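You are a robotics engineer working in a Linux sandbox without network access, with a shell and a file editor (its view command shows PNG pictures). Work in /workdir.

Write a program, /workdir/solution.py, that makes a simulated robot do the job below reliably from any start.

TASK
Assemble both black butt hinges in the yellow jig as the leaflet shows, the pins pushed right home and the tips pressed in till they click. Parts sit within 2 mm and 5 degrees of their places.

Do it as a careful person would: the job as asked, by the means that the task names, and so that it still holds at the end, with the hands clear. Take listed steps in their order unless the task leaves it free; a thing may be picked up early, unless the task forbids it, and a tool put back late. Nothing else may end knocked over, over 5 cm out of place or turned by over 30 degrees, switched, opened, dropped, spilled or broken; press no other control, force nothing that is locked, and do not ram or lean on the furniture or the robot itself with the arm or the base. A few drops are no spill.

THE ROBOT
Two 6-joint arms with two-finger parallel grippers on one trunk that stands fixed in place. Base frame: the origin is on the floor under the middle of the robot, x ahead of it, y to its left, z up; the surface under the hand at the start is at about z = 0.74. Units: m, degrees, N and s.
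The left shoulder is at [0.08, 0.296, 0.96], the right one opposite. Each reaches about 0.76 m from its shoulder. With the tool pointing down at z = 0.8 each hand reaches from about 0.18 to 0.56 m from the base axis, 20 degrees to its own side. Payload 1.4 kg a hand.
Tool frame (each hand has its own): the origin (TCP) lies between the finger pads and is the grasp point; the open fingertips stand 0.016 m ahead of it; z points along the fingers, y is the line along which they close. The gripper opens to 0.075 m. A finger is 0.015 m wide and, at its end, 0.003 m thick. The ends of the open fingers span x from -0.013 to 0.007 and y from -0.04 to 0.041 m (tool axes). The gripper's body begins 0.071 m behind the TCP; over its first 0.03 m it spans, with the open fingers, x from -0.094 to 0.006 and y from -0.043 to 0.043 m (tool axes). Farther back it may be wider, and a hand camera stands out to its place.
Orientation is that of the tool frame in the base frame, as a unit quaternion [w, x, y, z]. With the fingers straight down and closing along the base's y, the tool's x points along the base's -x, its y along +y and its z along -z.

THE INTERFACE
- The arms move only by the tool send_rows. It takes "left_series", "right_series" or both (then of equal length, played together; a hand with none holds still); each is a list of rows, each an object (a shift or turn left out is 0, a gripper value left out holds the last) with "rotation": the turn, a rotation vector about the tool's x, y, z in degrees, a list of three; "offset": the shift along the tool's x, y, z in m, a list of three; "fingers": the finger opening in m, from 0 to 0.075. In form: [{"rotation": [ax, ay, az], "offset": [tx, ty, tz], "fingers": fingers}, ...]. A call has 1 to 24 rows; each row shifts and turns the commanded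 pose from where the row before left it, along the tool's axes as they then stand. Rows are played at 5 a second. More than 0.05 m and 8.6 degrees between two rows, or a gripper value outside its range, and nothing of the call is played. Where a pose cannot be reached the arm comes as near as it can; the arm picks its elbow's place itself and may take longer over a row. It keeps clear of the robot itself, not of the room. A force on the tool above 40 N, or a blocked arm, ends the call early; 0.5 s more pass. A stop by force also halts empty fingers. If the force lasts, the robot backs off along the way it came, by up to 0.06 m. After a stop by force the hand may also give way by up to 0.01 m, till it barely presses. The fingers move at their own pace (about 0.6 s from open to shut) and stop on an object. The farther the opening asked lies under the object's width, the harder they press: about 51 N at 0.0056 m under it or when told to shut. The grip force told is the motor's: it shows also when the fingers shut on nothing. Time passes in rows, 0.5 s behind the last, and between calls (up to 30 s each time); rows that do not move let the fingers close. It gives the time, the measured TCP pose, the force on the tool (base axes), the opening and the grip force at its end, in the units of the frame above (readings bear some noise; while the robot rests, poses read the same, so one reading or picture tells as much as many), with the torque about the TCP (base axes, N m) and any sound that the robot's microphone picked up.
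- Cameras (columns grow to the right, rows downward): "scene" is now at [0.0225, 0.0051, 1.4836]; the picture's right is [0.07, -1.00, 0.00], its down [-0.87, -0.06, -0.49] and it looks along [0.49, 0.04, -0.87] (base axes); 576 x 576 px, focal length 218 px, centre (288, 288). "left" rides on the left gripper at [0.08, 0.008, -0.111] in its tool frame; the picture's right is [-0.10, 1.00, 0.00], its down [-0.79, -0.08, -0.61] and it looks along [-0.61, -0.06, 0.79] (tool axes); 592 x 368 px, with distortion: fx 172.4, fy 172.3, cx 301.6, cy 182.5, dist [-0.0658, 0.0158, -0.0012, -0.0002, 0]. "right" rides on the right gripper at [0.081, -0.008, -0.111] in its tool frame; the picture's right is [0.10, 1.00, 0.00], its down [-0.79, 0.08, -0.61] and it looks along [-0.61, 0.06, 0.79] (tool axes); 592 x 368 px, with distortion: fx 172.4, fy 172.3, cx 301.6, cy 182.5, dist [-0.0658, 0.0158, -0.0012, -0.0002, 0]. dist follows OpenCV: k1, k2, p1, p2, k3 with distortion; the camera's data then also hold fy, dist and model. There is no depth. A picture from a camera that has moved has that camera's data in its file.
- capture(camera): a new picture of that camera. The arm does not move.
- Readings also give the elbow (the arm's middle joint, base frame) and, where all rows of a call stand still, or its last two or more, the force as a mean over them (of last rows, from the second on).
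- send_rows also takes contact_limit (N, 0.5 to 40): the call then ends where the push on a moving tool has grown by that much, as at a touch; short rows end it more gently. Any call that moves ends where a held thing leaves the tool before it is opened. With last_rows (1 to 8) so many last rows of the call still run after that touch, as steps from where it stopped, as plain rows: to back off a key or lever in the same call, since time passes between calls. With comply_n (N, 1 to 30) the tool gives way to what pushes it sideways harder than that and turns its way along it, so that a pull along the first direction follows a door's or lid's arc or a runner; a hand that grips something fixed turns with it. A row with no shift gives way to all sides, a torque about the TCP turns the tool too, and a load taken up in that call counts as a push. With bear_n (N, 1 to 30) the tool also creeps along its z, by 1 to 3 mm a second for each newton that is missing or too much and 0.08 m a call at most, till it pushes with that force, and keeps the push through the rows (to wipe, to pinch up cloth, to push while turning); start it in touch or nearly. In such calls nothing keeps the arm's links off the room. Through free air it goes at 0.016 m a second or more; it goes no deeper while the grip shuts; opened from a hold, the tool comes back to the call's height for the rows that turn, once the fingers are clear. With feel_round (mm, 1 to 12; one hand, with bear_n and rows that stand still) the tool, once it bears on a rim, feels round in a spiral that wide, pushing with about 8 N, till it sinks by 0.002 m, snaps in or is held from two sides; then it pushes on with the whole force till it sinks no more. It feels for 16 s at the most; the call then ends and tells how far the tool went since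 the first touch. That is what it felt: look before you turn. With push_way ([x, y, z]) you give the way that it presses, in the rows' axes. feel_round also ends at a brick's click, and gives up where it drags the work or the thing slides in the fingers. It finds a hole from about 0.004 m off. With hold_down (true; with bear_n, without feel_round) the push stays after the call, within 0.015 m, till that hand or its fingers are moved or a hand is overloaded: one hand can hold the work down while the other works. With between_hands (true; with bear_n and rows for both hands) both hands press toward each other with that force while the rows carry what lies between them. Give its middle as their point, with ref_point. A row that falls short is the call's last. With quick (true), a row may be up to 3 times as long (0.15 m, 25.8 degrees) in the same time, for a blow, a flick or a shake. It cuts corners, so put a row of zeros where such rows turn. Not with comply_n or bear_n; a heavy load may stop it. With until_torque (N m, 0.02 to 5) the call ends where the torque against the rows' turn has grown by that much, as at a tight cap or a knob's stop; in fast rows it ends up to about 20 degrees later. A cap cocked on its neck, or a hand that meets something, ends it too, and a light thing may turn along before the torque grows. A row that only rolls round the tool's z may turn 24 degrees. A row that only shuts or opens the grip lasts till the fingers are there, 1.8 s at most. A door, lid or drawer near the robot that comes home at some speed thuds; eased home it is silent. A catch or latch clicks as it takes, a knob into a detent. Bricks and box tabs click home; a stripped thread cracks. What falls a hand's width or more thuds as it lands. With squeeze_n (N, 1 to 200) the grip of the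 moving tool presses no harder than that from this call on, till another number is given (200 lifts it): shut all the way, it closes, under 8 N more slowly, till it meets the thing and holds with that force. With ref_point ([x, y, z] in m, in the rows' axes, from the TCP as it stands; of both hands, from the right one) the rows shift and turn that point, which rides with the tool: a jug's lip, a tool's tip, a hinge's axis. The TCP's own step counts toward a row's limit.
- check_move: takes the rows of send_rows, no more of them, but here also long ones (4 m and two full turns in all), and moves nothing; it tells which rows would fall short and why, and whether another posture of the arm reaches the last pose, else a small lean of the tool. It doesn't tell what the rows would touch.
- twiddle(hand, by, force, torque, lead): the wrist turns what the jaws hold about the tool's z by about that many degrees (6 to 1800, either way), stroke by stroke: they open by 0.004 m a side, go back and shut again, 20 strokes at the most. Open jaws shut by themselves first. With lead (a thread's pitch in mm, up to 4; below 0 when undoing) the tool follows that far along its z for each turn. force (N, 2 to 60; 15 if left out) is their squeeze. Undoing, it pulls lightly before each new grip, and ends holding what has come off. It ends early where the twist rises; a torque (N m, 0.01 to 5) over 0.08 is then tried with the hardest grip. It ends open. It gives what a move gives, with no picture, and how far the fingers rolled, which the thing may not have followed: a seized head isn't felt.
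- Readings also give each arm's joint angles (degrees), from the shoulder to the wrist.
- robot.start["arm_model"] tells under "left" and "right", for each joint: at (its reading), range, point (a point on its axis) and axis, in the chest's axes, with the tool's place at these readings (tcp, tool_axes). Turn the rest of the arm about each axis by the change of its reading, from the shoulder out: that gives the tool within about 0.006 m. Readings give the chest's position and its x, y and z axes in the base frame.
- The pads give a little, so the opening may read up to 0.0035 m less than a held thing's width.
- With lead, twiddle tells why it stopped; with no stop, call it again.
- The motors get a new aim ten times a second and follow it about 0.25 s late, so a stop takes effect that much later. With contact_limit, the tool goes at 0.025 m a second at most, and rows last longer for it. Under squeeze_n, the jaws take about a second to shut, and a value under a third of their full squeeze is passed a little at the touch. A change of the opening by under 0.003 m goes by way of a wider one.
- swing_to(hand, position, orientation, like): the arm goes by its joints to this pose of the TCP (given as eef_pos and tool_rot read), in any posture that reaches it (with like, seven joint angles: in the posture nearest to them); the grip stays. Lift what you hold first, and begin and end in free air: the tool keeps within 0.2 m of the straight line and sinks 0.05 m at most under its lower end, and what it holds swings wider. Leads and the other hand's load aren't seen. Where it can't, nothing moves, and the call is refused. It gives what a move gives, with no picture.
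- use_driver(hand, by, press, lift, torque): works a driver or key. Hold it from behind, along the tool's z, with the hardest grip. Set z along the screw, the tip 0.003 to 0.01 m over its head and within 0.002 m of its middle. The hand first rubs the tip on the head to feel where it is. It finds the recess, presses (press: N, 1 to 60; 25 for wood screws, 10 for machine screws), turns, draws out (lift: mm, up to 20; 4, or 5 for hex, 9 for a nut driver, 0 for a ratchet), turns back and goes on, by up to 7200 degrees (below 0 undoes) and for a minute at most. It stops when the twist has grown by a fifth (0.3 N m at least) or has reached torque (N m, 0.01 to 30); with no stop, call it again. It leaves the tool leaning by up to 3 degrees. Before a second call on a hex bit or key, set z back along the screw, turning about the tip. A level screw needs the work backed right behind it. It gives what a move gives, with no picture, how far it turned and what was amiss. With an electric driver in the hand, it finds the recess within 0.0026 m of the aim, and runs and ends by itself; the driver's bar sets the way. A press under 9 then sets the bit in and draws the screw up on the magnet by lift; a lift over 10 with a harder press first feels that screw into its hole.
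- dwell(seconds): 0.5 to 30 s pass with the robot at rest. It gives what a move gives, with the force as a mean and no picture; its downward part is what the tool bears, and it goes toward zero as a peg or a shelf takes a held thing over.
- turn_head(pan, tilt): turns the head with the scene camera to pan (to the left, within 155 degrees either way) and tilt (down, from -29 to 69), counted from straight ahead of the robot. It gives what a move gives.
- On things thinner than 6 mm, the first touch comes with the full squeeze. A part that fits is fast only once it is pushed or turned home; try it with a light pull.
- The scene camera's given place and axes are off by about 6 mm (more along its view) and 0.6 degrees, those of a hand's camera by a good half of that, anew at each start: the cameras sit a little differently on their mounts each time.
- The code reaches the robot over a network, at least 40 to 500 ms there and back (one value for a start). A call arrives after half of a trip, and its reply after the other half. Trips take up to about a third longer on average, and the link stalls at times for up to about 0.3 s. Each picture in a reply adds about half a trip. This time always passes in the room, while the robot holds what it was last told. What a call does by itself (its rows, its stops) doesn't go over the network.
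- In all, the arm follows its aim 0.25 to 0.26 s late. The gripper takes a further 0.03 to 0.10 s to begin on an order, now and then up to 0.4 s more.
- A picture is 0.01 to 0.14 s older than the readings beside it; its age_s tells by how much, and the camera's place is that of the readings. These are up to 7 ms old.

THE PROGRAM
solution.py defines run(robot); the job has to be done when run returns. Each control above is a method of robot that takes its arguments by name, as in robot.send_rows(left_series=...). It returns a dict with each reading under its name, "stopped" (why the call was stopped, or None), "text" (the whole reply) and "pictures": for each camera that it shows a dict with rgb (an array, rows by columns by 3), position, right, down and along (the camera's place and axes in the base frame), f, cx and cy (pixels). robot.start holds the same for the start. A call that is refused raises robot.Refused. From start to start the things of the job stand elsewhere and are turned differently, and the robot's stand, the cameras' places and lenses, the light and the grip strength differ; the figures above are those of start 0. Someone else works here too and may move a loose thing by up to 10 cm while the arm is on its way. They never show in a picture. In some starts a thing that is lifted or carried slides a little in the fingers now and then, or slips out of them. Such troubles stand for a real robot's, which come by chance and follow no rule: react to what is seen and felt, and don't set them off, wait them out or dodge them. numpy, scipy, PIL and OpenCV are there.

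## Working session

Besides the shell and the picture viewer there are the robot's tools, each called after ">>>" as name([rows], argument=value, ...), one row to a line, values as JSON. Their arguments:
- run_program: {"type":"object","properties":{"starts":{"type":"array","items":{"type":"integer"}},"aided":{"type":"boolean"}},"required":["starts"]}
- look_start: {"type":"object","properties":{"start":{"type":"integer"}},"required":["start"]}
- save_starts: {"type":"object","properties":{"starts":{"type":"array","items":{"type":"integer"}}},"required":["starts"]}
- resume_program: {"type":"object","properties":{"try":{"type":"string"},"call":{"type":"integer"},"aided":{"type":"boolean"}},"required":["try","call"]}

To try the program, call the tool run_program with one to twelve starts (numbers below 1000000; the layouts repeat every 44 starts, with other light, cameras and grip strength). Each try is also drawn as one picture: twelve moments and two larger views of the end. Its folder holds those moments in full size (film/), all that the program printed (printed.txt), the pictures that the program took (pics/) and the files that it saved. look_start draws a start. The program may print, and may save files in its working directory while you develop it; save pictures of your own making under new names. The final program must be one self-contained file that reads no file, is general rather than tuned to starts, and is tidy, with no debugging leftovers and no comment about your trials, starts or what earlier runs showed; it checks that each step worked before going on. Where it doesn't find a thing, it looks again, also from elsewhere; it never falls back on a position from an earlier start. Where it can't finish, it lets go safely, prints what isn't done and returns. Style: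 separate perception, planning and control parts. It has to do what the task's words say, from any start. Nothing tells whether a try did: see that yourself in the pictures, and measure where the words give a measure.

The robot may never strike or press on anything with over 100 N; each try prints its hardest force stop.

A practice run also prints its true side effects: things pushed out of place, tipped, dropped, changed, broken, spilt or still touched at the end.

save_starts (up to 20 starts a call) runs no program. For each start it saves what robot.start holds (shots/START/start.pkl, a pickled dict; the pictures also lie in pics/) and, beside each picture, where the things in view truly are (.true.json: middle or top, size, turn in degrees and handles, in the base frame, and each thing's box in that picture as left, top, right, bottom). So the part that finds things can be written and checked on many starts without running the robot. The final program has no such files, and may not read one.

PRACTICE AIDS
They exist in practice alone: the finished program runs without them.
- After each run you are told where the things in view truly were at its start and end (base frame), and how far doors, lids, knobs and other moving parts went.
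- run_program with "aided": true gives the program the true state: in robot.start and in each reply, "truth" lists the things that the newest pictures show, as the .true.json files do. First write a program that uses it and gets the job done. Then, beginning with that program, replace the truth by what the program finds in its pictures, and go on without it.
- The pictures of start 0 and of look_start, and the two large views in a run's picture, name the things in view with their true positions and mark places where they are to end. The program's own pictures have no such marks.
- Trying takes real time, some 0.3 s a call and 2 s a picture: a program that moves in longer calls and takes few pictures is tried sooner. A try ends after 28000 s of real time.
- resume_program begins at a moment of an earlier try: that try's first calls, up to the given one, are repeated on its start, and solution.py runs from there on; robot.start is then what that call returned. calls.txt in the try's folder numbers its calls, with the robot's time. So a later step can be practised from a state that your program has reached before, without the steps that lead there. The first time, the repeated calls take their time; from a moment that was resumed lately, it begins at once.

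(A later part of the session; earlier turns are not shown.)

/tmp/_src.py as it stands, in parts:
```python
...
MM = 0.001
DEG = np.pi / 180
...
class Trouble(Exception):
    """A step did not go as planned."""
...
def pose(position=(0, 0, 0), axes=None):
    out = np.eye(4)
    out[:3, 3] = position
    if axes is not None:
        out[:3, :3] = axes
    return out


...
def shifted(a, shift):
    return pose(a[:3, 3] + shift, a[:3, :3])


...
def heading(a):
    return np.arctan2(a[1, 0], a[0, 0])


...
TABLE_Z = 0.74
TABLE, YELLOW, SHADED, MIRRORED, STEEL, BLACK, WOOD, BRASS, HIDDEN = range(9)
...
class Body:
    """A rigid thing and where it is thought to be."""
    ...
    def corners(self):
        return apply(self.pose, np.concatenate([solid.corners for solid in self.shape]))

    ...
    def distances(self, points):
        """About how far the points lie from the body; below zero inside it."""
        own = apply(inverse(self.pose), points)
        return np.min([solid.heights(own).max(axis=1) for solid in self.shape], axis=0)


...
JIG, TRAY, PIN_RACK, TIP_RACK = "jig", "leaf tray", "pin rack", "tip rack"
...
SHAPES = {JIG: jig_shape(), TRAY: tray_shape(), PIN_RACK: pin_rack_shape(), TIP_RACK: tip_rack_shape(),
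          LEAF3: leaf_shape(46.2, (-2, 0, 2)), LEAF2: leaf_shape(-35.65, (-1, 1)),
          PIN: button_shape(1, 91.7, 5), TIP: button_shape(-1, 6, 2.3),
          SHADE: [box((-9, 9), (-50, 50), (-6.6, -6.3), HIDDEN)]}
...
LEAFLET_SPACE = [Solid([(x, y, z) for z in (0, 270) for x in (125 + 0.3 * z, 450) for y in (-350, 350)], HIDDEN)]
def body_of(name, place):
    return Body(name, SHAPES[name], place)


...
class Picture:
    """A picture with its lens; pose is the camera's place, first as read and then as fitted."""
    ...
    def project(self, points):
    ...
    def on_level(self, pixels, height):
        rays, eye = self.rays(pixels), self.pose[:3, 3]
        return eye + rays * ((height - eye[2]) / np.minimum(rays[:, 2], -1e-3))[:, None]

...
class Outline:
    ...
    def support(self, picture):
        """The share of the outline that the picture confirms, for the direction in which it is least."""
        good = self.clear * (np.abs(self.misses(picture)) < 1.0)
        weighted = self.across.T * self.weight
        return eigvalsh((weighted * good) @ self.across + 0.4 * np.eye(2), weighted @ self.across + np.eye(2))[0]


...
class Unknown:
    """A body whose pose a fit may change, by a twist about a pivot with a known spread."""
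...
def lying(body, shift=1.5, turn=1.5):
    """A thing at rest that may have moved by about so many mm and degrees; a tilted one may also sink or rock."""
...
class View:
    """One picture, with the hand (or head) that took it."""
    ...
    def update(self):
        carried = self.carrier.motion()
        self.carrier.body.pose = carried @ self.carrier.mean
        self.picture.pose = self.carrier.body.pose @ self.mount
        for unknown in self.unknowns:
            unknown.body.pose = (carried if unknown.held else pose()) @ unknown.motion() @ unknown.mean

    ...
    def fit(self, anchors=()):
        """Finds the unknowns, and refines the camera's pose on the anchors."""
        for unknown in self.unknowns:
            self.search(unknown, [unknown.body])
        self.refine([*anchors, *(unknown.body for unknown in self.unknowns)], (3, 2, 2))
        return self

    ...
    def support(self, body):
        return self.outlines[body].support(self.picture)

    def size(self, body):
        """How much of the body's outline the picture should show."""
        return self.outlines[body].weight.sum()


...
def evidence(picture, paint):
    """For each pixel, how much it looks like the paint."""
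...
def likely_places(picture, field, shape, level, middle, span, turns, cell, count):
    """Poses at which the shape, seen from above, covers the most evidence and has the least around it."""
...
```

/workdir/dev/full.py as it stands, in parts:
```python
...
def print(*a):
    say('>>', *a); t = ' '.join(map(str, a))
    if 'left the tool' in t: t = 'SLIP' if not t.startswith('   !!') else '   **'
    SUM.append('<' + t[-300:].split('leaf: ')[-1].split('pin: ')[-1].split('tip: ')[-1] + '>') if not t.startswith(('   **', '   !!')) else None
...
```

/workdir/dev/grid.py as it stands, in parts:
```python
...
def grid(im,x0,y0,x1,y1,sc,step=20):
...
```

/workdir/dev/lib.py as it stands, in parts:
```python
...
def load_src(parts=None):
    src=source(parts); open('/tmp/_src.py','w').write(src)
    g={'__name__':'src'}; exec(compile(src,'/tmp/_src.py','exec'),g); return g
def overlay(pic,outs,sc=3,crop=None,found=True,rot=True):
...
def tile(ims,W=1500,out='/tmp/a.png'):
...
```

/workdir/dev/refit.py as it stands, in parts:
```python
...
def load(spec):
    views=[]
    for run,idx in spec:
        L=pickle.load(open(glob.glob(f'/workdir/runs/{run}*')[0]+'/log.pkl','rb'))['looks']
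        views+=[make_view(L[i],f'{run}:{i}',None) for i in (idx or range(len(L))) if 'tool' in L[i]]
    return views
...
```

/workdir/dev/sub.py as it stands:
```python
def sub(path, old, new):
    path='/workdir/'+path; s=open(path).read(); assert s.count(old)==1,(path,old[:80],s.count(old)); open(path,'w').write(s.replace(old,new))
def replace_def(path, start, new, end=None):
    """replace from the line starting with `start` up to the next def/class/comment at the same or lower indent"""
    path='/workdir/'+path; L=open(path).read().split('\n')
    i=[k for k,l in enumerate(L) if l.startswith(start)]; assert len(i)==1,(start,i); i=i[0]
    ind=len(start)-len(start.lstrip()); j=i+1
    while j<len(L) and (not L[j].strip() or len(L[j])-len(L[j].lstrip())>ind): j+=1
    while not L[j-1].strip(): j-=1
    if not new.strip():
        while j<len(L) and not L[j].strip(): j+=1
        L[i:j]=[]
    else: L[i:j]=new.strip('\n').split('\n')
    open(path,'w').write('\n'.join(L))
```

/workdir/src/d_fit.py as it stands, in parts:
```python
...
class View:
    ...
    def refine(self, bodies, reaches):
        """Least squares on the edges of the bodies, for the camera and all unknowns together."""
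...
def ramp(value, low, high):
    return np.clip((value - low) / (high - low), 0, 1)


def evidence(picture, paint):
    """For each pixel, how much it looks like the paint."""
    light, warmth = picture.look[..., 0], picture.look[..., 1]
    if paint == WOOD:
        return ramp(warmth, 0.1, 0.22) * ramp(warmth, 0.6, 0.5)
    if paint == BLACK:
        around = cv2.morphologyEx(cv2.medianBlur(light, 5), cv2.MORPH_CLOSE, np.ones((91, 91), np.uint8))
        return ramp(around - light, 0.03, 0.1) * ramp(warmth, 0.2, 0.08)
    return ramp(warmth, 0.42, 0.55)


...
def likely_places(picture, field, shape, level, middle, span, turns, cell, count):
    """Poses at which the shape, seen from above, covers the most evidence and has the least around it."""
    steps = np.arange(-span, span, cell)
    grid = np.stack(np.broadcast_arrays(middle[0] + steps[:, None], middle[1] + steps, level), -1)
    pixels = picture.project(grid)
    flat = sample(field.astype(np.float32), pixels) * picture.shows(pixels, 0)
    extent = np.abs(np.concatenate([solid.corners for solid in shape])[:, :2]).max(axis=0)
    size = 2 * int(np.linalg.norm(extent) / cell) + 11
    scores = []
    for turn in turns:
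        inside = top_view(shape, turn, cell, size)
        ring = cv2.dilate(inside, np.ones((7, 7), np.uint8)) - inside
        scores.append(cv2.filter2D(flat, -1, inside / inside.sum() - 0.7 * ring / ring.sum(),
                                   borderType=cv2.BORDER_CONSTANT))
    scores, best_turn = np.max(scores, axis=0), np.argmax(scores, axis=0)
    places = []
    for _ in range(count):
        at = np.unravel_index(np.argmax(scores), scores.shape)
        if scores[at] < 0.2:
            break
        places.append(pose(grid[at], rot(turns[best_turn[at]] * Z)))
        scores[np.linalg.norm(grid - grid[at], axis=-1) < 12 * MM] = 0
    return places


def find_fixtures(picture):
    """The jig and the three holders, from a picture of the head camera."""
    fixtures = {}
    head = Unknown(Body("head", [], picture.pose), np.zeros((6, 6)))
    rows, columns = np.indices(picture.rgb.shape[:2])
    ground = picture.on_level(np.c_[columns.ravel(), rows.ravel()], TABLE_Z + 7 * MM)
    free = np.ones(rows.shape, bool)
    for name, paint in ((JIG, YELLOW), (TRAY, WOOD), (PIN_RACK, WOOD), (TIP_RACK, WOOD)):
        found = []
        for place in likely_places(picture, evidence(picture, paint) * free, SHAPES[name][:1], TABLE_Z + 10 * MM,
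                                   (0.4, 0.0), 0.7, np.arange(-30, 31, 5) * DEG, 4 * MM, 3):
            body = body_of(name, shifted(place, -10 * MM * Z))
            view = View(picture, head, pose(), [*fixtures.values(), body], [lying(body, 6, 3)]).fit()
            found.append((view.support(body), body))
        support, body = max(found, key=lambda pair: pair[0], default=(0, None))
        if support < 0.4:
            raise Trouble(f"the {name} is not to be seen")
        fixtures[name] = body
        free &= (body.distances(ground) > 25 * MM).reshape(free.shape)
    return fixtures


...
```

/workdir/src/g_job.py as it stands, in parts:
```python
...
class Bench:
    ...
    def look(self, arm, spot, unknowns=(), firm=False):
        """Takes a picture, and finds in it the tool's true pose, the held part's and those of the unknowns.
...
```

View /tmp/a.png

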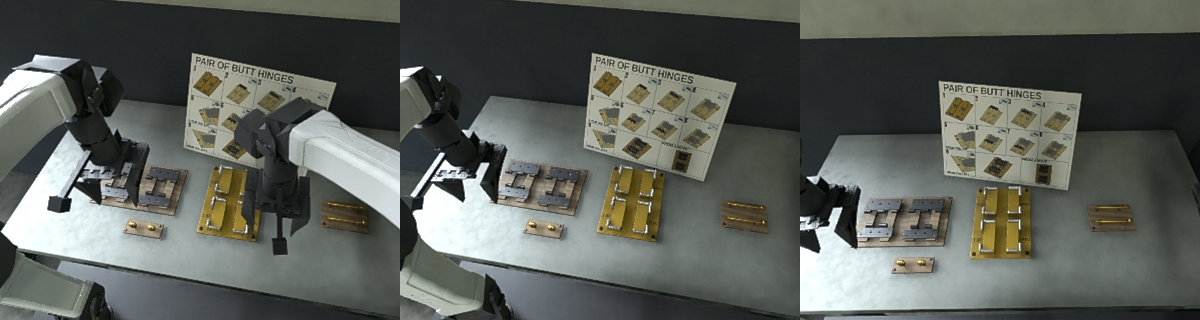

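```bash
cd /workdir; cat dev/lib.py; cat dev/t_fix.py | head -30; cat runs/024_start110/pics/005_scene.json | head -c 700
```

```text
import pickle, glob, os, sys, time, json
import numpy as np, cv2
PARTS=['a_base','b_shapes','c_vision','d_fit','e_plan','f_control','g_job']
def source(parts=None):
    return ''.join(open(f'/workdir/src/{p}.py').read() for p in (parts or PARTS) if os.path.exists(f'/workdir/src/{p}.py'))
def load_src(parts=None):
    src=source(parts); open('/tmp/_src.py','w').write(src)
    g={'__name__':'src'}; exec(compile(src,'/tmp/_src.py','exec'),g); return g
def overlay(pic,outs,sc=3,crop=None,found=True,rot=True):
    im=(255*(np.clip(pic.rgb,0,255)/255.)**0.75).astype(np.uint8)[:,:,::-1]
    outs=[o for o in outs if len(o.points)]
    pts=np.concatenate([o.pixels(pic) for o in outs]) if outs else np.zeros((0,2))
    if crop is None:
        if len(pts): crop=(max(int(pts[:,0].min())-10,0),max(int(pts[:,1].min())-10,0),int(pts[:,0].max())+10,int(pts[:,1].max())+10)
        else: crop=(0,0,im.shape[1],im.shape[0])
    x0,y0,x1,y1=crop
    im=cv2.resize(np.ascontiguousarray(im[y0:y1,x0:x1]),None,fx=sc,fy=sc,interpolation=cv2.INTER_CUBIC)
    for o in outs:
        px=o.pixels(pic)
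        for i,p in enumerate(px):
            P=(p-[x0,y0]+0.5)*sc-0.5; a=o.across[i][::-1]*[1,-1]*sc*0.6
            col=(0,255,255)
            if found and hasattr(o,'found'):
                m=abs(np.sum((o.found[i]-p)*o.across[i]))
                col=(0,0,255) if o.clear[i]<0.3 else ((0,255,0) if m<0.5 else ((255,255,0) if m<1 else (255,0,255)))
            cv2.line(im,tuple(((P-a)*16).astype(int)),tuple(((P+a)*16).astype(int)),col,1,cv2.LINE_AA,4)
    return np.ascontiguousarray(im[::-1,::-1]) if rot else im
def tile(ims,W=1500,out='/tmp/a.png'):
    rows=[];cur=[]
    for im in ims:
        if cur and sum(i.shape[1] for i in cur)+im.shape[1]>W: rows.append(cur);cur=[]
        cur.append(im[:,:W])
    rows.append(cur); R=[]
    for r in rows:
        h=max(i.shape[0] for i in r); c=np.zeros((h,W,3),np.uint8); x=0
        for i in r: c[:i.shape[0],x:x+i.shape[1]]=i; x+=i.shape[1]
        R.append(c)
    cv2.imwrite(out,np.vstack(R))
def label(im,t):
    cv2.putText(im,str(t),(3,14),0,0.45,(0,0,0),3); cv2.putText(im,str(t),(3,14),0,0.45,(0,255,255),1); return im
U=np.array([1000]*3+[180/np.pi]*3)
np.set_printoptions(suppress=True,linewidth=200)
import sys; sys.path.insert(0,'/workdir/dev')
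from relook import *
import glob
for d in sorted(glob.glob('/workdir/runs/01[789]*'))+sorted(glob.glob('/workdir/runs/0[2-9]*')):
    pass
for s in range(0,48,3):
    st=pickle.load(open(f'/workdir/shots/{s}/start.pkl','rb'))
    try:
        f=find_fixtures(Picture(st['pictures']['scene'])); j=f[JIG].pose[:2,3]
        print(s,fmt(j*1000,0),*[fmt((f[k].pose[:2,3]-j)*1000,0) for k in (TRAY,PIN_RACK,TIP_RACK)])
    except Trouble as t: print(s,t)
{"position": [0.0244, 0.0134, 1.4867], "right": [0.1875, -0.9823, 0.0], "down": [-0.8351, -0.1594, -0.5265], "along": [0.5171, 0.0987, -0.8502], "f": 278.7, "cx": 288.0, "cy": 288.0, "age_s": 0.052}
```

```bash
cd /workdir; cat > dev/t_fix2.py <<'E'
import sys; sys.path.insert(0,'/workdir/dev')
from lib import *
g=load_src(); globals().update({k:v for k,v in g.items() if not k.startswith('__')})
def shot(f):
    d=json.load(open(f[:-4]+'.json')); d['rgb']=cv2.imread(f)[:,:,::-1]; return d
if __name__=='__main__':
    ims=[]
    for f in sys.argv[1:]:
        p=Picture(shot(f))
        ev=evidence(p,WOOD)
        head = Unknown(Body("head", [], p.pose), np.zeros((6, 6)))
        for place in likely_places(p, ev, SHAPES[TRAY][:1], TABLE_Z + 10 * MM,(0.4, 0.0), 0.7, np.arange(-30, 31, 5) * DEG, 4 * MM, 3):
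            body = body_of(TRAY, shifted(place, -10 * MM * Z))
            view = View(p, head, pose(), [body], [lying(body, 6, 3)]).fit()
            print(place[:3,3].round(3), body.pose[:3,3].round(3), view.support(body))
        c=p.project(np.array([0.455,0.38,0.75])).astype(int)
        sl=(slice(max(c[1]-50,0),c[1]+60),slice(max(c[0]-70,0),c[0]+70))
        ims.append(cv2.resize(np.vstack([p.rgb[sl][:,:,::-1].clip(0,255).astype(np.uint8),np.dstack([(p.look[sl][...,1]*800).clip(0,255).astype(np.uint8)]*3)]),None,fx=2.5,fy=2.5))
    tile(ims,1100)
E
python3 dev/t_fix2.py runs/024_start110/pics/00{5,7,9}_scene.png
```

```text
[0.92  0.232 0.75 ] [0.911 0.244 0.74 ] 0.12362904271053256
[0.916 0.208 0.75 ] [0.907 0.191 0.74 ] 0.07518952863790235
[0.92 0.22 0.75] [0.908 0.22  0.74 ] 0.019094106161320352
[0.912 0.236 0.75 ] [0.903 0.25  0.74 ] 0.1601349072852372
[0.908 0.212 0.75 ] [0.902 0.195 0.74 ] 0.07791534568611631
[0.684 0.128 0.75 ] [0.691 0.128 0.74 ] 0.1480768432277393
[0.684 0.136 0.75 ] [0.689 0.139 0.74 ] 0.10785762905653808
[0.912 0.224 0.75 ] [0.901 0.211 0.74 ] 0.09157568724755151
[0.916 0.236 0.75 ] [0.898 0.215 0.74 ] 0.08664303347085078
```

View /tmp/a.png

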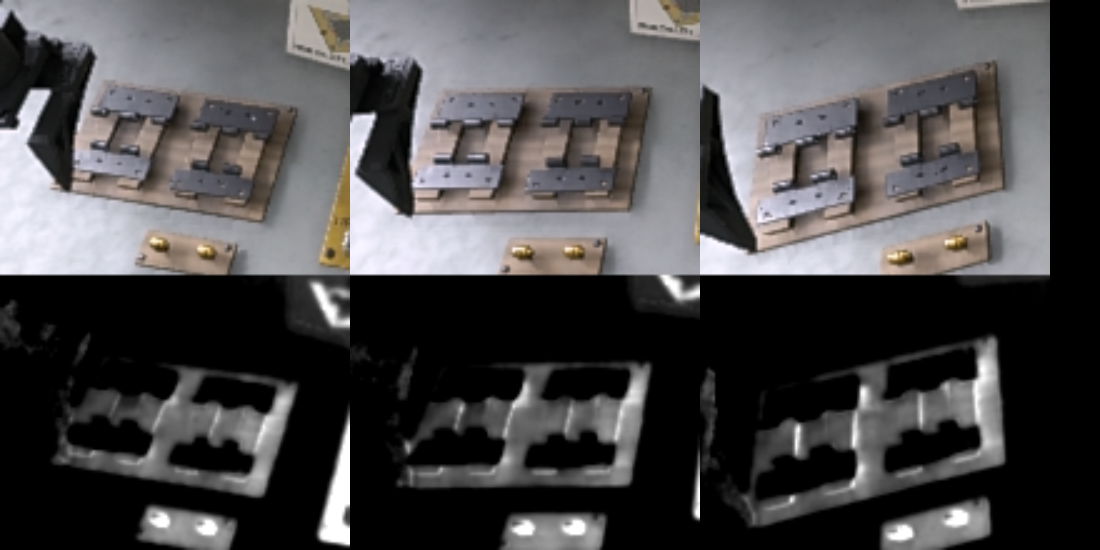

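```bash
cd /workdir; python3 - <<'E'
import sys; sys.path.insert(0,'dev')
from sub import *
p='src/d_fit.py'
sub(p,'return ramp(warmth, 0.1, 0.22) * ramp(warmth, 0.6, 0.5)','return ramp(warmth, 0.05, 0.15) * ramp(warmth, 0.6, 0.5)')
sub(p,'scores[np.linalg.norm(grid - grid[at], axis=-1) < 12 * MM] = 0','scores[np.linalg.norm(grid - grid[at], axis=-1) < 6 * cell] = 0')
sub(p,'''        if scores[at] < 0.2:
''','''        if scores[at] < 0.15:
''')
sub(p,'''(0.4, 0.0), 0.7, np.arange(-30, 31, 5) * DEG, 4 * MM, 3):''','''(0.4, 0.0), 0.7, np.arange(-30, 31, 5) * DEG, 4 * MM, 5):''')
sub(p,'''        free &= (body.distances(ground) > 25 * MM).reshape(free.shape)
''','''        for known in (body, Body("leaflet", LEAFLET_SPACE, fixtures[JIG].pose)):
            free &= (known.distances(ground) > 25 * MM).reshape(free.shape)
''')
E
cat > dev/t_fix3.py <<'E'
import sys; sys.path.insert(0,'/workdir/dev')
from t_fix2 import *
fs=sorted(glob.glob('/workdir/runs/0[12]*/pics/005_scene.png'))+sorted(glob.glob('/workdir/runs/024_start110/pics/0??_scene.png'))[2:]
if len(sys.argv)>1: fs=sorted(glob.glob(f'/workdir/runs/{sys.argv[1]}*/pics/005_scene.png'))
seen=set()
for f in fs:
    key=f.split('_start')[1]
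    if key in seen: continue
    seen.add(key)
    sup=[]
    try:
        t0=time.time();p=Picture(shot(f)); F=find_fixtures(p); j=F[JIG].pose[:2,3]
        head = Unknown(Body("head", [], p.pose), np.zeros((6, 6)))
        for b in F.values():
            v=View(p,head,pose(),list(F.values()),[]); v.refine([b],(2,)); sup.append(round(v.support(b),2))
        print(key[:12],(j*1000).round(),*[((F[k].pose[:2,3]-j)*1000).round() for k in (TRAY,PIN_RACK,TIP_RACK)],[round(heading(b.pose)/DEG,1) for b in F.values()],*sup,round(time.time()-t0,1))
    except Trouble as t: print(key,t)
E
python3 dev/t_fix3.py 2>&1 | sed 's/np.float64//g'
```

```text
0/pics/005_s [443.  19.] [  5. 296.] [  10. -330.] [-133.  237.] [(0.2), (0.4), (0.2), (-0.3)] 0.52 0.74 0.82 0.65 2.9
1/pics/005_s [455. -74.] [  4. 302.] [   8. -335.] [-137.  242.] [(0.1), (0.6), (0.6), (0.7)] 0.5 0.87 0.84 0.76 3.2
17/pics/005_ [ 544. -114.] [  4. 300.] [   6. -331.] [-135.  241.] [(0.2), (0.5), (0.3), (0.1)] 0.65 0.89 0.84 0.78 3.5
39/pics/005_ [ 409. -111.] [  6. 300.] [   6. -331.] [-134.  239.] [(-0.1), (0.1), (-0.4), (-0.3)] 0.62 0.91 0.69 0.74 3.2
25/pics/005_ [546. -68.] [  9. 299.] [   0. -326.] [-131.  240.] [(-0.5), (-0.6), (-0.5), (-1.5)] 0.6 0.53 0.85 0.65 2.9
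100/pics/005 [402. -77.] [  6. 302.] [   4. -337.] [-135.  243.] [(-0.5), (-0.1), (-0.5), (-0.2)] 0.63 0.93 0.87 0.74 2.8
101/pics/005 [544. -34.] [  5. 300.] [   4. -332.] [-136.  242.] [(-0.3), (-0.2), (-0.0), (-0.1)] 0.54 0.82 0.85 0.7 2.6
102/pics/005 [448. -66.] [  5. 299.] [   6. -327.] [-134.  238.] [(0.6), (0.1), (0.2), (0.2)] 0.72 0.89 0.86 0.74 2.6
103/pics/005 [454. -18.] [  7. 300.] [   7. -329.] [-132.  240.] [(0.0), (0.0), (-0.5), (0.6)] 0.64 0.92 0.86 0.71 2.8
104/pics/005 [498. -20.] [  4. 197.] [   5. -332.] [-135.  240.] [(-0.1), (-0.5), (-0.3), (-0.4)] 0.72 0.57 0.76 0.8 2.7
105/pics/005 [ 548. -127.] [ 10. 299.] [   1. -330.] [-132.  241.] [(-0.8), (-0.5), (-0.8), (-0.7)] 0.56 0.91 0.84 0.72 2.6
106/pics/005 [453. -15.] [  2. 296.] [   7. -325.] [-135.  236.] [(0.8), (0.5), (0.7), (0.6)] 0.77 0.75 0.76 0.57 3.0
107/pics/005 [441.  21.] [  6. 296.] [   9. -327.] [-131.  237.] [(0.3), (0.1), (-0.0), (-0.3)] 0.48 0.74 0.82 0.51 2.9
108/pics/005 [450. -19.] [  5. 297.] [   9. -329.] [-133.  237.] [(0.4), (0.6), (-0.7), (0.6)] 0.51 0.9 0.75 0.67 2.9
109/pics/005 [443. -24.] [  6. 300.] [   4. -331.] [-134.  241.] [(-0.0), (0.1), (-0.1), (0.2)] 0.53 0.83 0.86 0.73 2.8
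110/pics/005 [434.  76.] [ -0. 298.] [  10. -330.] [-139.  237.] [(0.4), (0.7), (0.7), (0.6)] 0.71 0.47 0.75 0.42 2.9
111/pics/005 [546. -33.] [  2. 298.] [   9. -333.] [-138.  238.] [(0.3), (0.6), (0.8), (0.2)] 0.58 0.86 0.85 0.75 3.0
110/pics/007 [431.  78.] [ -0. 297.] [   9. -329.] [-138.  237.] [(0.6), (0.8), (1.0), (0.9)] 0.63 0.47 0.77 0.65 2.9
110/pics/009 [430.  83.] [  1. 297.] [   9. -329.] [-138.  237.] [(0.6), (0.7), (0.5), (0.8)] 0.64 0.47 0.79 0.42 2.9
110/pics/011 [435.  76.] [ -1. 299.] [  10. -330.] [-139.  238.] [(0.7), (0.8), (1.1), (0.7)] 0.71 0.53 0.7 0.56 3.0
110/pics/013 [432.  80.] [ -0. 298.] [  10. -329.] [-138.  236.] [(0.6), (0.7), (1.1), (1.4)] 0.61 0.48 0.77 0.54 2.8
```

```bash
cd /workdir; cat > /tmp/t.py <<'E'
import sys; sys.path.insert(0,'/workdir/dev')
from t_fix2 import *
ims=[]
for f in sys.argv[1:]:
    p=Picture(shot(f)); ev=evidence(p,WOOD); F=find_fixtures(p)
    head = Unknown(Body("head", [], p.pose), np.zeros((6, 6)))
    rows, columns = np.indices(p.rgb.shape[:2])
    ground = p.on_level(np.c_[columns.ravel(), rows.ravel()], TABLE_Z + 7 * MM)
    free=(Body("leaflet", LEAFLET_SPACE, F[JIG].pose).distances(ground) > 25 * MM).reshape(ev.shape)
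    for place in likely_places(p, ev*free, SHAPES[TRAY][:1], TABLE_Z + 10 * MM,(0.4, 0.0), 0.7, np.arange(-30, 31, 5) * DEG, 4 * MM, 5):
        body = body_of(TRAY, shifted(place, -10 * MM * Z))
        view = View(p, head, pose(), [F[JIG],body], [lying(body, 6, 3)]).fit()
        print(place[:3,3].round(3), body.pose[:3,3].round(3), view.support(body), view.size(body))
        ims.append(overlay(p,[view.outlines[body]],3,rot=False))
tile(ims,1400)
E
python3 /tmp/t.py runs/024_start104/pics/005_scene.png
```

```text
[0.5   0.276 0.75 ] [0.502 0.279 0.74 ] 0.5646757975685837 90.62922938023053
[0.5   0.252 0.75 ] [0.502 0.255 0.74 ] 0.03259786966966112 90.17767880912797
[0.5   0.228 0.75 ] [0.502 0.235 0.74 ] 0.11544413155262713 89.63573559614395
[0.5   0.196 0.75 ] [0.502 0.196 0.74 ] 0.0937592999629343 73.80290300738342
[0.476 0.26  0.75 ] [0.479 0.263 0.74 ] 0.12439360270221174 92.8262776936033
```

View /tmp/a.png

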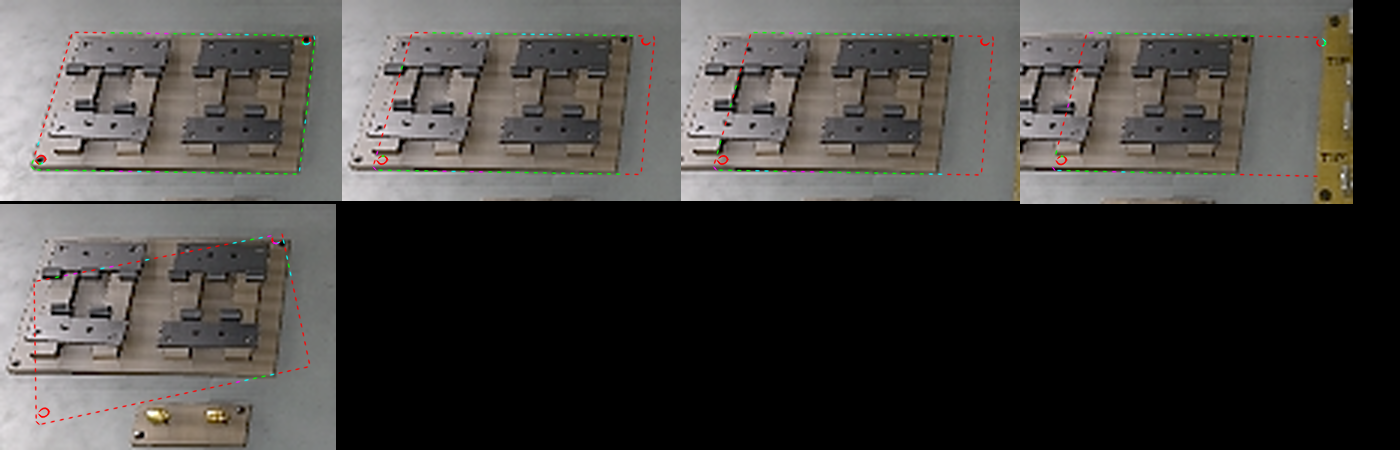

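```bash
cd /workdir; python3 - <<'E'
import sys; sys.path.insert(0,'dev')
from sub import *
p='src/d_fit.py'
sub(p,'''            found.append((view.support(body), body))
        support, body = max(found, key=lambda pair: pair[0], default=(0, None))
        if support < 0.4:
            raise Trouble(f"the {name} is not to be seen")
        fixtures[name] = body
''','''            apart = all(other.distances(body.corners()).min() > 10 * MM for other in fixtures.values())
            if apart and view.support(body) > 0.33:
                found.append((view.support(body) * view.size(body), body))
        if not found:
            raise Trouble(f"the {name} is not to be seen")
        body = fixtures[name] = max(found, key=lambda pair: pair[0])[1]
''')
E
python3 dev/t_fix3.py 2>&1 | sed 's/np.float64//g' | cut -c1-70,100-; python3 dev/build.py dev/full.py
```

```text
0/pics/005_s [442.  19.] [  5. 296.] [  10. -330.] [-132.  237.] [(0.0 0.74 0.82 0.65 2.5
1/pics/005_s [455. -74.] [  4. 302.] [   8. -335.] [-137.  242.] [(0.1.87 0.84 0.76 2.5
17/pics/005_ [ 544. -114.] [  4. 300.] [   6. -331.] [-135.  241.] [(05 0.89 0.84 0.78 2.8
39/pics/005_ [ 409. -111.] [  6. 300.] [   6. -331.] [-134.  239.] [(-0.62 0.91 0.69 0.74 2.6
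25/pics/005_ [546. -68.] [  9. 299.] [   0. -326.] [-131.  240.] [(-0..6 0.53 0.85 0.65 2.6
100/pics/005 [402. -77.] [  6. 302.] [   4. -337.] [-135.  243.] [(-0..63 0.93 0.87 0.74 2.5
101/pics/005 [544. -34.] [  5. 300.] [   4. -333.] [-136.  241.] [(-0..54 0.82 0.85 0.7 2.6
102/pics/005 [448. -66.] [  5. 299.] [   6. -327.] [-134.  238.] [(0.60.89 0.86 0.74 2.5
103/pics/005 [454. -18.] [  7. 300.] [   6. -329.] [-132.  240.] [(0.1 0.92 0.86 0.71 3.0
104/pics/005 [498. -20.] [  4. 300.] [   5. -332.] [-135.  240.] [(-0..72 0.56 0.76 0.8 2.9
105/pics/005 [ 547. -127.] [ 11. 299.] [   1. -330.] [-131.  241.] [(- 0.56 0.91 0.84 0.72 2.6
106/pics/005 [453. -15.] [  2. 296.] [   7. -325.] [-135.  236.] [(0.80.75 0.76 0.57 2.5
107/pics/005 [441.  21.] [  6. 296.] [   9. -327.] [-131.  237.] [(0.38 0.74 0.82 0.51 2.4
108/pics/005 [449. -19.] [  5. 297.] [   9. -329.] [-133.  238.] [(0.3 0.9 0.75 0.65 2.5
109/pics/005 [442. -24.] [  7. 300.] [   5. -331.] [-133.  241.] [(-0.2 0.83 0.86 0.73 2.6
110/pics/005 [434.  76.] [ -0. 298.] [  10. -330.] [-139.  237.] [(0.40.47 0.75 0.42 2.6
111/pics/005 [546. -33.] [  2. 298.] [   9. -333.] [-138.  238.] [(0.30.86 0.85 0.75 2.6
110/pics/007 [431.  78.] [ -0. 297.] [   9. -329.] [-138.  237.] [(0.60.47 0.77 0.65 2.6
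110/pics/009 [430.  83.] [  1. 297.] [   9. -329.] [-138.  237.] [(0.60.47 0.79 0.42 2.8
110/pics/011 [435.  76.] [ -1. 299.] [  10. -330.] [-139.  238.] [(0.70.53 0.72 0.56 2.8
110/pics/013 [432.  80.] [ -0. 298.] [   9. -330.] [-138.  236.] [(0.60.48 0.8 0.54 3.1
99074
```

>>> run_program(starts=[17,39,110,104,9,37], aided=true)

```text
start 17: the program ran to its end; ended at 880 s after 724 calls; force stops 0; side effects: none; picture: runs/025_start17/film.png
truly, at the start (base frame, m): three-knuckle leaf middle [0.597, 0.247, 0.764], turned 8.0 degrees; two-knuckle leaf middle [0.514, 0.247, 0.764], turned 179.0 degrees; button-head pin middle [0.531, -0.452, 0.764], turned 10.0 degrees; three-knuckle leaf middle [0.581, 0.113, 0.764], turned 9.0 degrees; two-knuckle leaf middle [0.514, 0.113, 0.764], turned 179.0 degrees; button-head pin middle [0.579, -0.452, 0.764], turned 10.0 degrees; button tip middle [0.415, 0.146, 0.763], turned 90.0 degrees; button tip middle [0.415, 0.09, 0.763], turned 90.0 degrees
truly, at the end (base frame, m): three-knuckle leaf middle [0.504, -0.12, 0.77], turned -16.0 degrees; two-knuckle leaf middle [0.47, -0.12, 0.77], turned -179.0 degrees; button-head pin middle [0.605, -0.135, 0.77], turned 179.0 degrees; three-knuckle leaf middle [0.625, -0.12, 0.771], turned -55.0 degrees; two-knuckle leaf middle [0.59, -0.12, 0.77], turned -180.0 degrees; button-head pin middle [0.485, -0.133, 0.77], turned -180.0 degrees; button tip middle [0.484, -0.065, 0.77], turned 173.0 degrees; button tip middle [0.606, -0.065, 0.77], turned 177.0 degrees; leaflet middle [0.772, -0.238, 0.873], turned -103.0 degrees
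|3 stray <the three-knuckle leaf does not lie flat in its nest> |3 stray <the three-knuckle leaf is not where it was> |3 stray |2 (s40 l8>36) |p 88! 86! P g0.1 |t P P snap12 P g0.7 P g0.1 |3 |2 (s35 l4>12) |p P g-0.3 |t snap8 P g-1.0 |t g0.1 |t g-1.1 |p g0.9 |p g0.4 <Both hinges are assembled.> calls=724 t=879.5

start 39: the program ran to its end; ended at 683 s after 525 calls; force stops 0; side effects: none; picture: runs/025_start39/film.png
truly, at the start (base frame, m): three-knuckle leaf middle [0.447, 0.247, 0.764], turned 8.0 degrees; two-knuckle leaf middle [0.364, 0.247, 0.764], turned 179.0 degrees; button-head pin middle [0.381, -0.452, 0.764], turned 10.0 degrees; three-knuckle leaf middle [0.447, 0.113, 0.764], turned 8.0 degrees; two-knuckle leaf middle [0.364, 0.113, 0.764], turned 179.0 degrees; button-head pin middle [0.429, -0.452, 0.764], turned 10.0 degrees; button tip middle [0.265, 0.146, 0.763], turned 90.0 degrees; button tip middle [0.265, 0.09, 0.763], turned 90.0 degrees; leaflet middle [0.637, 0.01, 0.873], turned -81.0 degrees
truly, at the end (base frame, m): three-knuckle leaf middle [0.354, -0.12, 0.77], turned -5.0 degrees; two-knuckle leaf middle [0.32, -0.12, 0.77], turned 180.0 degrees; button-head pin middle [0.455, -0.134, 0.77], turned 1.0 degrees; three-knuckle leaf middle [0.474, -0.12, 0.77], turned 3.0 degrees; two-knuckle leaf middle [0.44, -0.12, 0.77], turned 180.0 degrees; button-head pin middle [0.335, -0.134, 0.77], turned 1.0 degrees; button tip middle [0.334, -0.065, 0.77], turned 176.0 degrees; leaflet middle [0.637, 0.01, 0.873], turned -81.0 degrees
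|3 <SLIP> |3 stray slid3mm2d@L10 |2 (s20 l4>8) 10! sway+ |p 89! 89! 89! 89! 89! 68! P g-0.1 |t snap9 P g-0.9 |3 |2 (s5 l4>4) 12! sway+ |p P g-0.1 |t snap7 P g-0.5 |t g-0.9 |t g-0.6 |p g1.2 |p g0.9 <Both hinges are assembled.> calls=525 t=682.6

start 110: the program ran to its end; ended at 629 s after 534 calls; force stops 0; side effects: none; picture: runs/025_start110/film.png
truly, at the start (base frame, m): three-knuckle leaf middle [0.497, 0.447, 0.764], turned 8.0 degrees; two-knuckle leaf middle [0.414, 0.447, 0.764], turned 179.0 degrees; button-head pin middle [0.431, -0.252, 0.764], turned 10.0 degrees; three-knuckle leaf middle [0.497, 0.313, 0.764], turned 8.0 degrees; two-knuckle leaf middle [0.408, 0.314, 0.764], turned 180.0 degrees; button-head pin middle [0.479, -0.252, 0.764], turned 10.0 degrees; button tip middle [0.315, 0.346, 0.763], turned 90.0 degrees; button tip middle [0.315, 0.29, 0.763], turned 90.0 degrees; leaflet middle [0.689, 0.061, 0.873], turned -100.0 degrees
truly, at the end (base frame, m): three-knuckle leaf middle [0.404, 0.08, 0.77], turned -7.0 degrees; two-knuckle leaf middle [0.37, 0.08, 0.77], turned -180.0 degrees; button-head pin middle [0.505, 0.067, 0.77], turned 20.0 degrees; three-knuckle leaf middle [0.524, 0.08, 0.77], turned -12.0 degrees; two-knuckle leaf middle [0.49, 0.08, 0.77], turned -180.0 degrees; button-head pin middle [0.385, 0.066, 0.77], turned -180.0 degrees; button tip middle [0.384, 0.135, 0.77], turned 178.0 degrees; button tip middle [0.504, 0.135, 0.77], turned 21.0 degrees; leaflet middle [0.689, 0.061, 0.873], turned -100.0 degrees
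|3 slid9mm8d@L5 <SLIP> |3 stray |2 stray (s10 l4>4) slid1mm5d@L23 13! sway+ |p 89! P g0.1 |t snap10 P g-0.8 |3 |2 (s0 l-8>-8) |p <SLIP> |p 13! P g0.5 |t snap11 P g-0.8 |t g-0.8 |t g-0.8 |p g0.7 |p g1.4 <Both hinges are assembled.> calls=534 t=629.3

start 104: the program ran to its end; ended at 585 s after 418 calls; force stops 0; side effects: none; picture: runs/025_start104/film.png
truly, at the start (base frame, m): three-knuckle leaf middle [0.547, 0.347, 0.764], turned 8.0 degrees; two-knuckle leaf middle [0.467, 0.348, 0.764], turned 176.0 degrees; button-head pin middle [0.481, -0.352, 0.764], turned 10.0 degrees; three-knuckle leaf middle [0.547, 0.213, 0.764], turned 8.0 degrees; two-knuckle leaf middle [0.464, 0.213, 0.764], turned 179.0 degrees; button-head pin middle [0.529, -0.352, 0.764], turned 10.0 degrees; button tip middle [0.365, 0.246, 0.763], turned 90.0 degrees; button tip middle [0.365, 0.19, 0.763], turned 90.0 degrees
truly, at the end (base frame, m): three-knuckle leaf middle [0.454, -0.02, 0.77], turned 2.0 degrees; two-knuckle leaf middle [0.42, -0.02, 0.77], turned -180.0 degrees; button-head pin middle [0.555, -0.033, 0.77], turned 1.0 degrees; three-knuckle leaf middle [0.574, -0.02, 0.77], turned -10.0 degrees; two-knuckle leaf middle [0.54, -0.02, 0.77], turned -179.0 degrees; button-head pin middle [0.435, -0.034, 0.77], turned 179.0 degrees; button tip middle [0.434, 0.035, 0.77], turned 7.0 degrees; button tip middle [0.554, 0.035, 0.77], turned 174.0 degrees; leaflet middle [0.765, 0.071, 0.873], turned -93.0 degrees
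|3 |2 (s25 l4>16) 5! sway+ |p P g-0.1 |t snap10 P g-0.9 |3 |2 (s5 l4>4) |p P g-0.2 |t snap6 P g-0.8 |t g-1.0 |t g-0.8 |p g0.5 |p g0.9 <Both hinges are assembled.> calls=418 t=584.5

start 9: the program ran to its end; ended at 816 s after 584 calls; force stops 0; side effects: none; picture: runs/025_start9/film.png
truly, at the start (base frame, m): three-knuckle leaf middle [0.597, 0.447, 0.764], turned 8.0 degrees; two-knuckle leaf middle [0.514, 0.447, 0.764], turned 179.0 degrees; button-head pin middle [0.531, -0.252, 0.764], turned 10.0 degrees; three-knuckle leaf middle [0.597, 0.313, 0.764], turned 8.0 degrees; two-knuckle leaf middle [0.514, 0.313, 0.764], turned 179.0 degrees; button-head pin middle [0.579, -0.252, 0.764], turned 10.0 degrees; button tip middle [0.415, 0.346, 0.763], turned 90.0 degrees; button tip middle [0.415, 0.29, 0.763], turned 90.0 degrees
truly, at the end (base frame, m): three-knuckle leaf middle [0.504, 0.08, 0.771], turned -80.0 degrees; two-knuckle leaf middle [0.47, 0.08, 0.77], turned -179.0 degrees; button-head pin middle [0.605, 0.067, 0.77], turned 0.0 degrees; three-knuckle leaf middle [0.625, 0.08, 0.771], turned -78.0 degrees; two-knuckle leaf middle [0.59, 0.08, 0.77], turned 180.0 degrees; button-head pin middle [0.485, 0.066, 0.77], turned 176.0 degrees; button tip middle [0.484, 0.135, 0.77], turned 162.0 degrees; button tip middle [0.605, 0.135, 0.77], turned 170.0 degrees; leaflet middle [0.786, 0.153, 0.873], turned -79.0 degrees
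|3 |2 (s20 l4>16) 5! sway+ |p stray <the pin is not where it was> |p 91! slid3mm0d@L32 <the jig is not where the right camera should see it> |p stray <the pin is not where it was> |p stray <the pin is not where it was> |p P <the right arm fell short of a pose> |p g1.0 P g0.3 |t snap8 P g-0.3 |3 |2 (s0 l0>0) 10! sway+ |p none P g0.2 |t snap11 P g-1.1 |t g-0.7 |t g-1.1 |p g0.7 |p g0.8 <Both hinges are assembled.> calls=584 t=816.2

start 37: the program ran to its end; ended at 696 s after 451 calls; force stops 0; side effects: none; picture: runs/025_start37/film.png
truly, at the start (base frame, m): three-knuckle leaf middle [0.447, 0.447, 0.764], turned 8.0 degrees; two-knuckle leaf middle [0.364, 0.447, 0.764], turned 179.0 degrees; button-head pin middle [0.381, -0.252, 0.764], turned 10.0 degrees; three-knuckle leaf middle [0.447, 0.313, 0.764], turned 8.0 degrees; two-knuckle leaf middle [0.364, 0.313, 0.764], turned 179.0 degrees; button-head pin middle [0.429, -0.252, 0.764], turned 10.0 degrees; button tip middle [0.265, 0.346, 0.763], turned 90.0 degrees; button tip middle [0.265, 0.29, 0.763], turned 90.0 degrees; leaflet middle [0.647, 0.011, 0.873], turned -86.0 degrees
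truly, at the end (base frame, m): three-knuckle leaf middle [0.354, 0.08, 0.77], turned 4.0 degrees; two-knuckle leaf middle [0.32, 0.08, 0.77], turned -180.0 degrees; button-head pin middle [0.455, 0.066, 0.77], turned 112.0 degrees; three-knuckle leaf middle [0.474, 0.08, 0.77], turned -12.0 degrees; two-knuckle leaf middle [0.44, 0.08, 0.77], turned -179.0 degrees; button-head pin middle [0.335, 0.067, 0.77], turned 4.0 degrees; button tip middle [0.334, 0.135, 0.77], turned 176.0 degrees; button tip middle [0.454, 0.135, 0.77], turned 150.0 degrees; leaflet middle [0.647, 0.011, 0.873], turned -86.0 degrees
|3 |2 (s0 l0>-0) |p 90! P g-0.1 |t snap10 P g-1.1 |3 |2 (s0 l-8>-8) |p P g-0.3 |t snap10 P g-1.1 |t g-1.0 |t g-1.1 |p g0.9 |p g0.6 <Both hinges are assembled.> calls=451 t=695.3
```

```bash
cd /workdir; python3 - <<'E'
import pickle,numpy as np
L=pickle.load(open('runs/025_start17/log.pkl','rb'))
for t in L['looks'][-1]['truth']: print({k:v for k,v in t.items()})
print(L['calls'][-1][3].keys())
E
ls runs/025_start17; cat runs/025_start17/printed.txt | tail -5
```

```text
{'name': 'three-knuckle leaf', 'centre': [0.504, -0.12, 0.77], 'size': [0.013, 0.052, 0.1], 'yaw': -16.0, 'tilt': 90, 'foot_top_z': [0.764, 0.777]}
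{'name': 'two-knuckle leaf', 'centre': [0.47, -0.12, 0.77], 'size': [0.013, 0.042, 0.1], 'yaw': -179.0, 'tilt': 90, 'foot_top_z': [0.764, 0.777]}
{'name': 'button-head pin', 'centre': [0.605, -0.135, 0.77], 'size': [0.013, 0.013, 0.109], 'yaw': 179.0, 'tilt': 90, 'foot_top_z': [0.763, 0.777]}
{'name': 'three-knuckle leaf', 'centre': [0.625, -0.12, 0.771], 'size': [0.013, 0.052, 0.1], 'yaw': -55.0, 'tilt': 90, 'foot_top_z': [0.764, 0.777]}
{'name': 'two-knuckle leaf', 'centre': [0.59, -0.12, 0.77], 'size': [0.013, 0.042, 0.1], 'yaw': -180.0, 'tilt': 90, 'foot_top_z': [0.764, 0.777]}
{'name': 'button-head pin', 'centre': [0.485, -0.133, 0.77], 'size': [0.013, 0.013, 0.109], 'yaw': -180.0, 'tilt': 90, 'foot_top_z': [0.761, 0.78]}
{'name': 'button tip', 'centre': [0.484, -0.065, 0.77], 'size': [0.013, 0.013, 0.023], 'yaw': 173.0, 'tilt': 91, 'foot_top_z': [0.763, 0.778]}
{'name': 'button tip', 'centre': [0.606, -0.065, 0.77], 'size': [0.013, 0.013, 0.023], 'yaw': 177.0, 'tilt': 91, 'foot_top_z': [0.761, 0.78]}
{'name': 'leaflet', 'centre': [0.772, -0.238, 0.873], 'size': [0.42, 0.193, 0.265], 'yaw': -103.0, 'tilt': 0, 'foot_top_z': [0.74, 1.005]}
dict_keys(['stopped', 'text', 't', 'left_eef_pos', 'left_tool_rot', 'left_force', 'left_torque', 'left_finger_gap', 'left_finger_force', 'left_joint angles', 'left_elbow', 'right_eef_pos', 'right_tool_rot', 'right_force', 'right_torque', 'right_finger_gap', 'right_finger_force', 'right_joint angles', 'right_elbow', "right joints allow a turn about the tool's z of", 'chest position', 'chest axes', 'head pan, tilt', 'stops so far', 'truth'])
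calls.txt
film
film.png
log.pkl
notes.txt
pics
printed.txt
solution.py
|3 stray <the three-knuckle leaf does not lie flat in its nest> |3 stray <the three-knuckle leaf is not where it was> |3 stray |2 (s40 l8>36) |p 88! 86! P g0.1 |t P P snap12 P g0.7 P g0.1 |3 |2 (s35 l4>12) |p P g-0.3 |t snap8 P g-1.0 |t g0.1 |t g-1.1 |p g0.9 |p g0.4 <Both hinges are assembled.> calls=724 t=879.5
```

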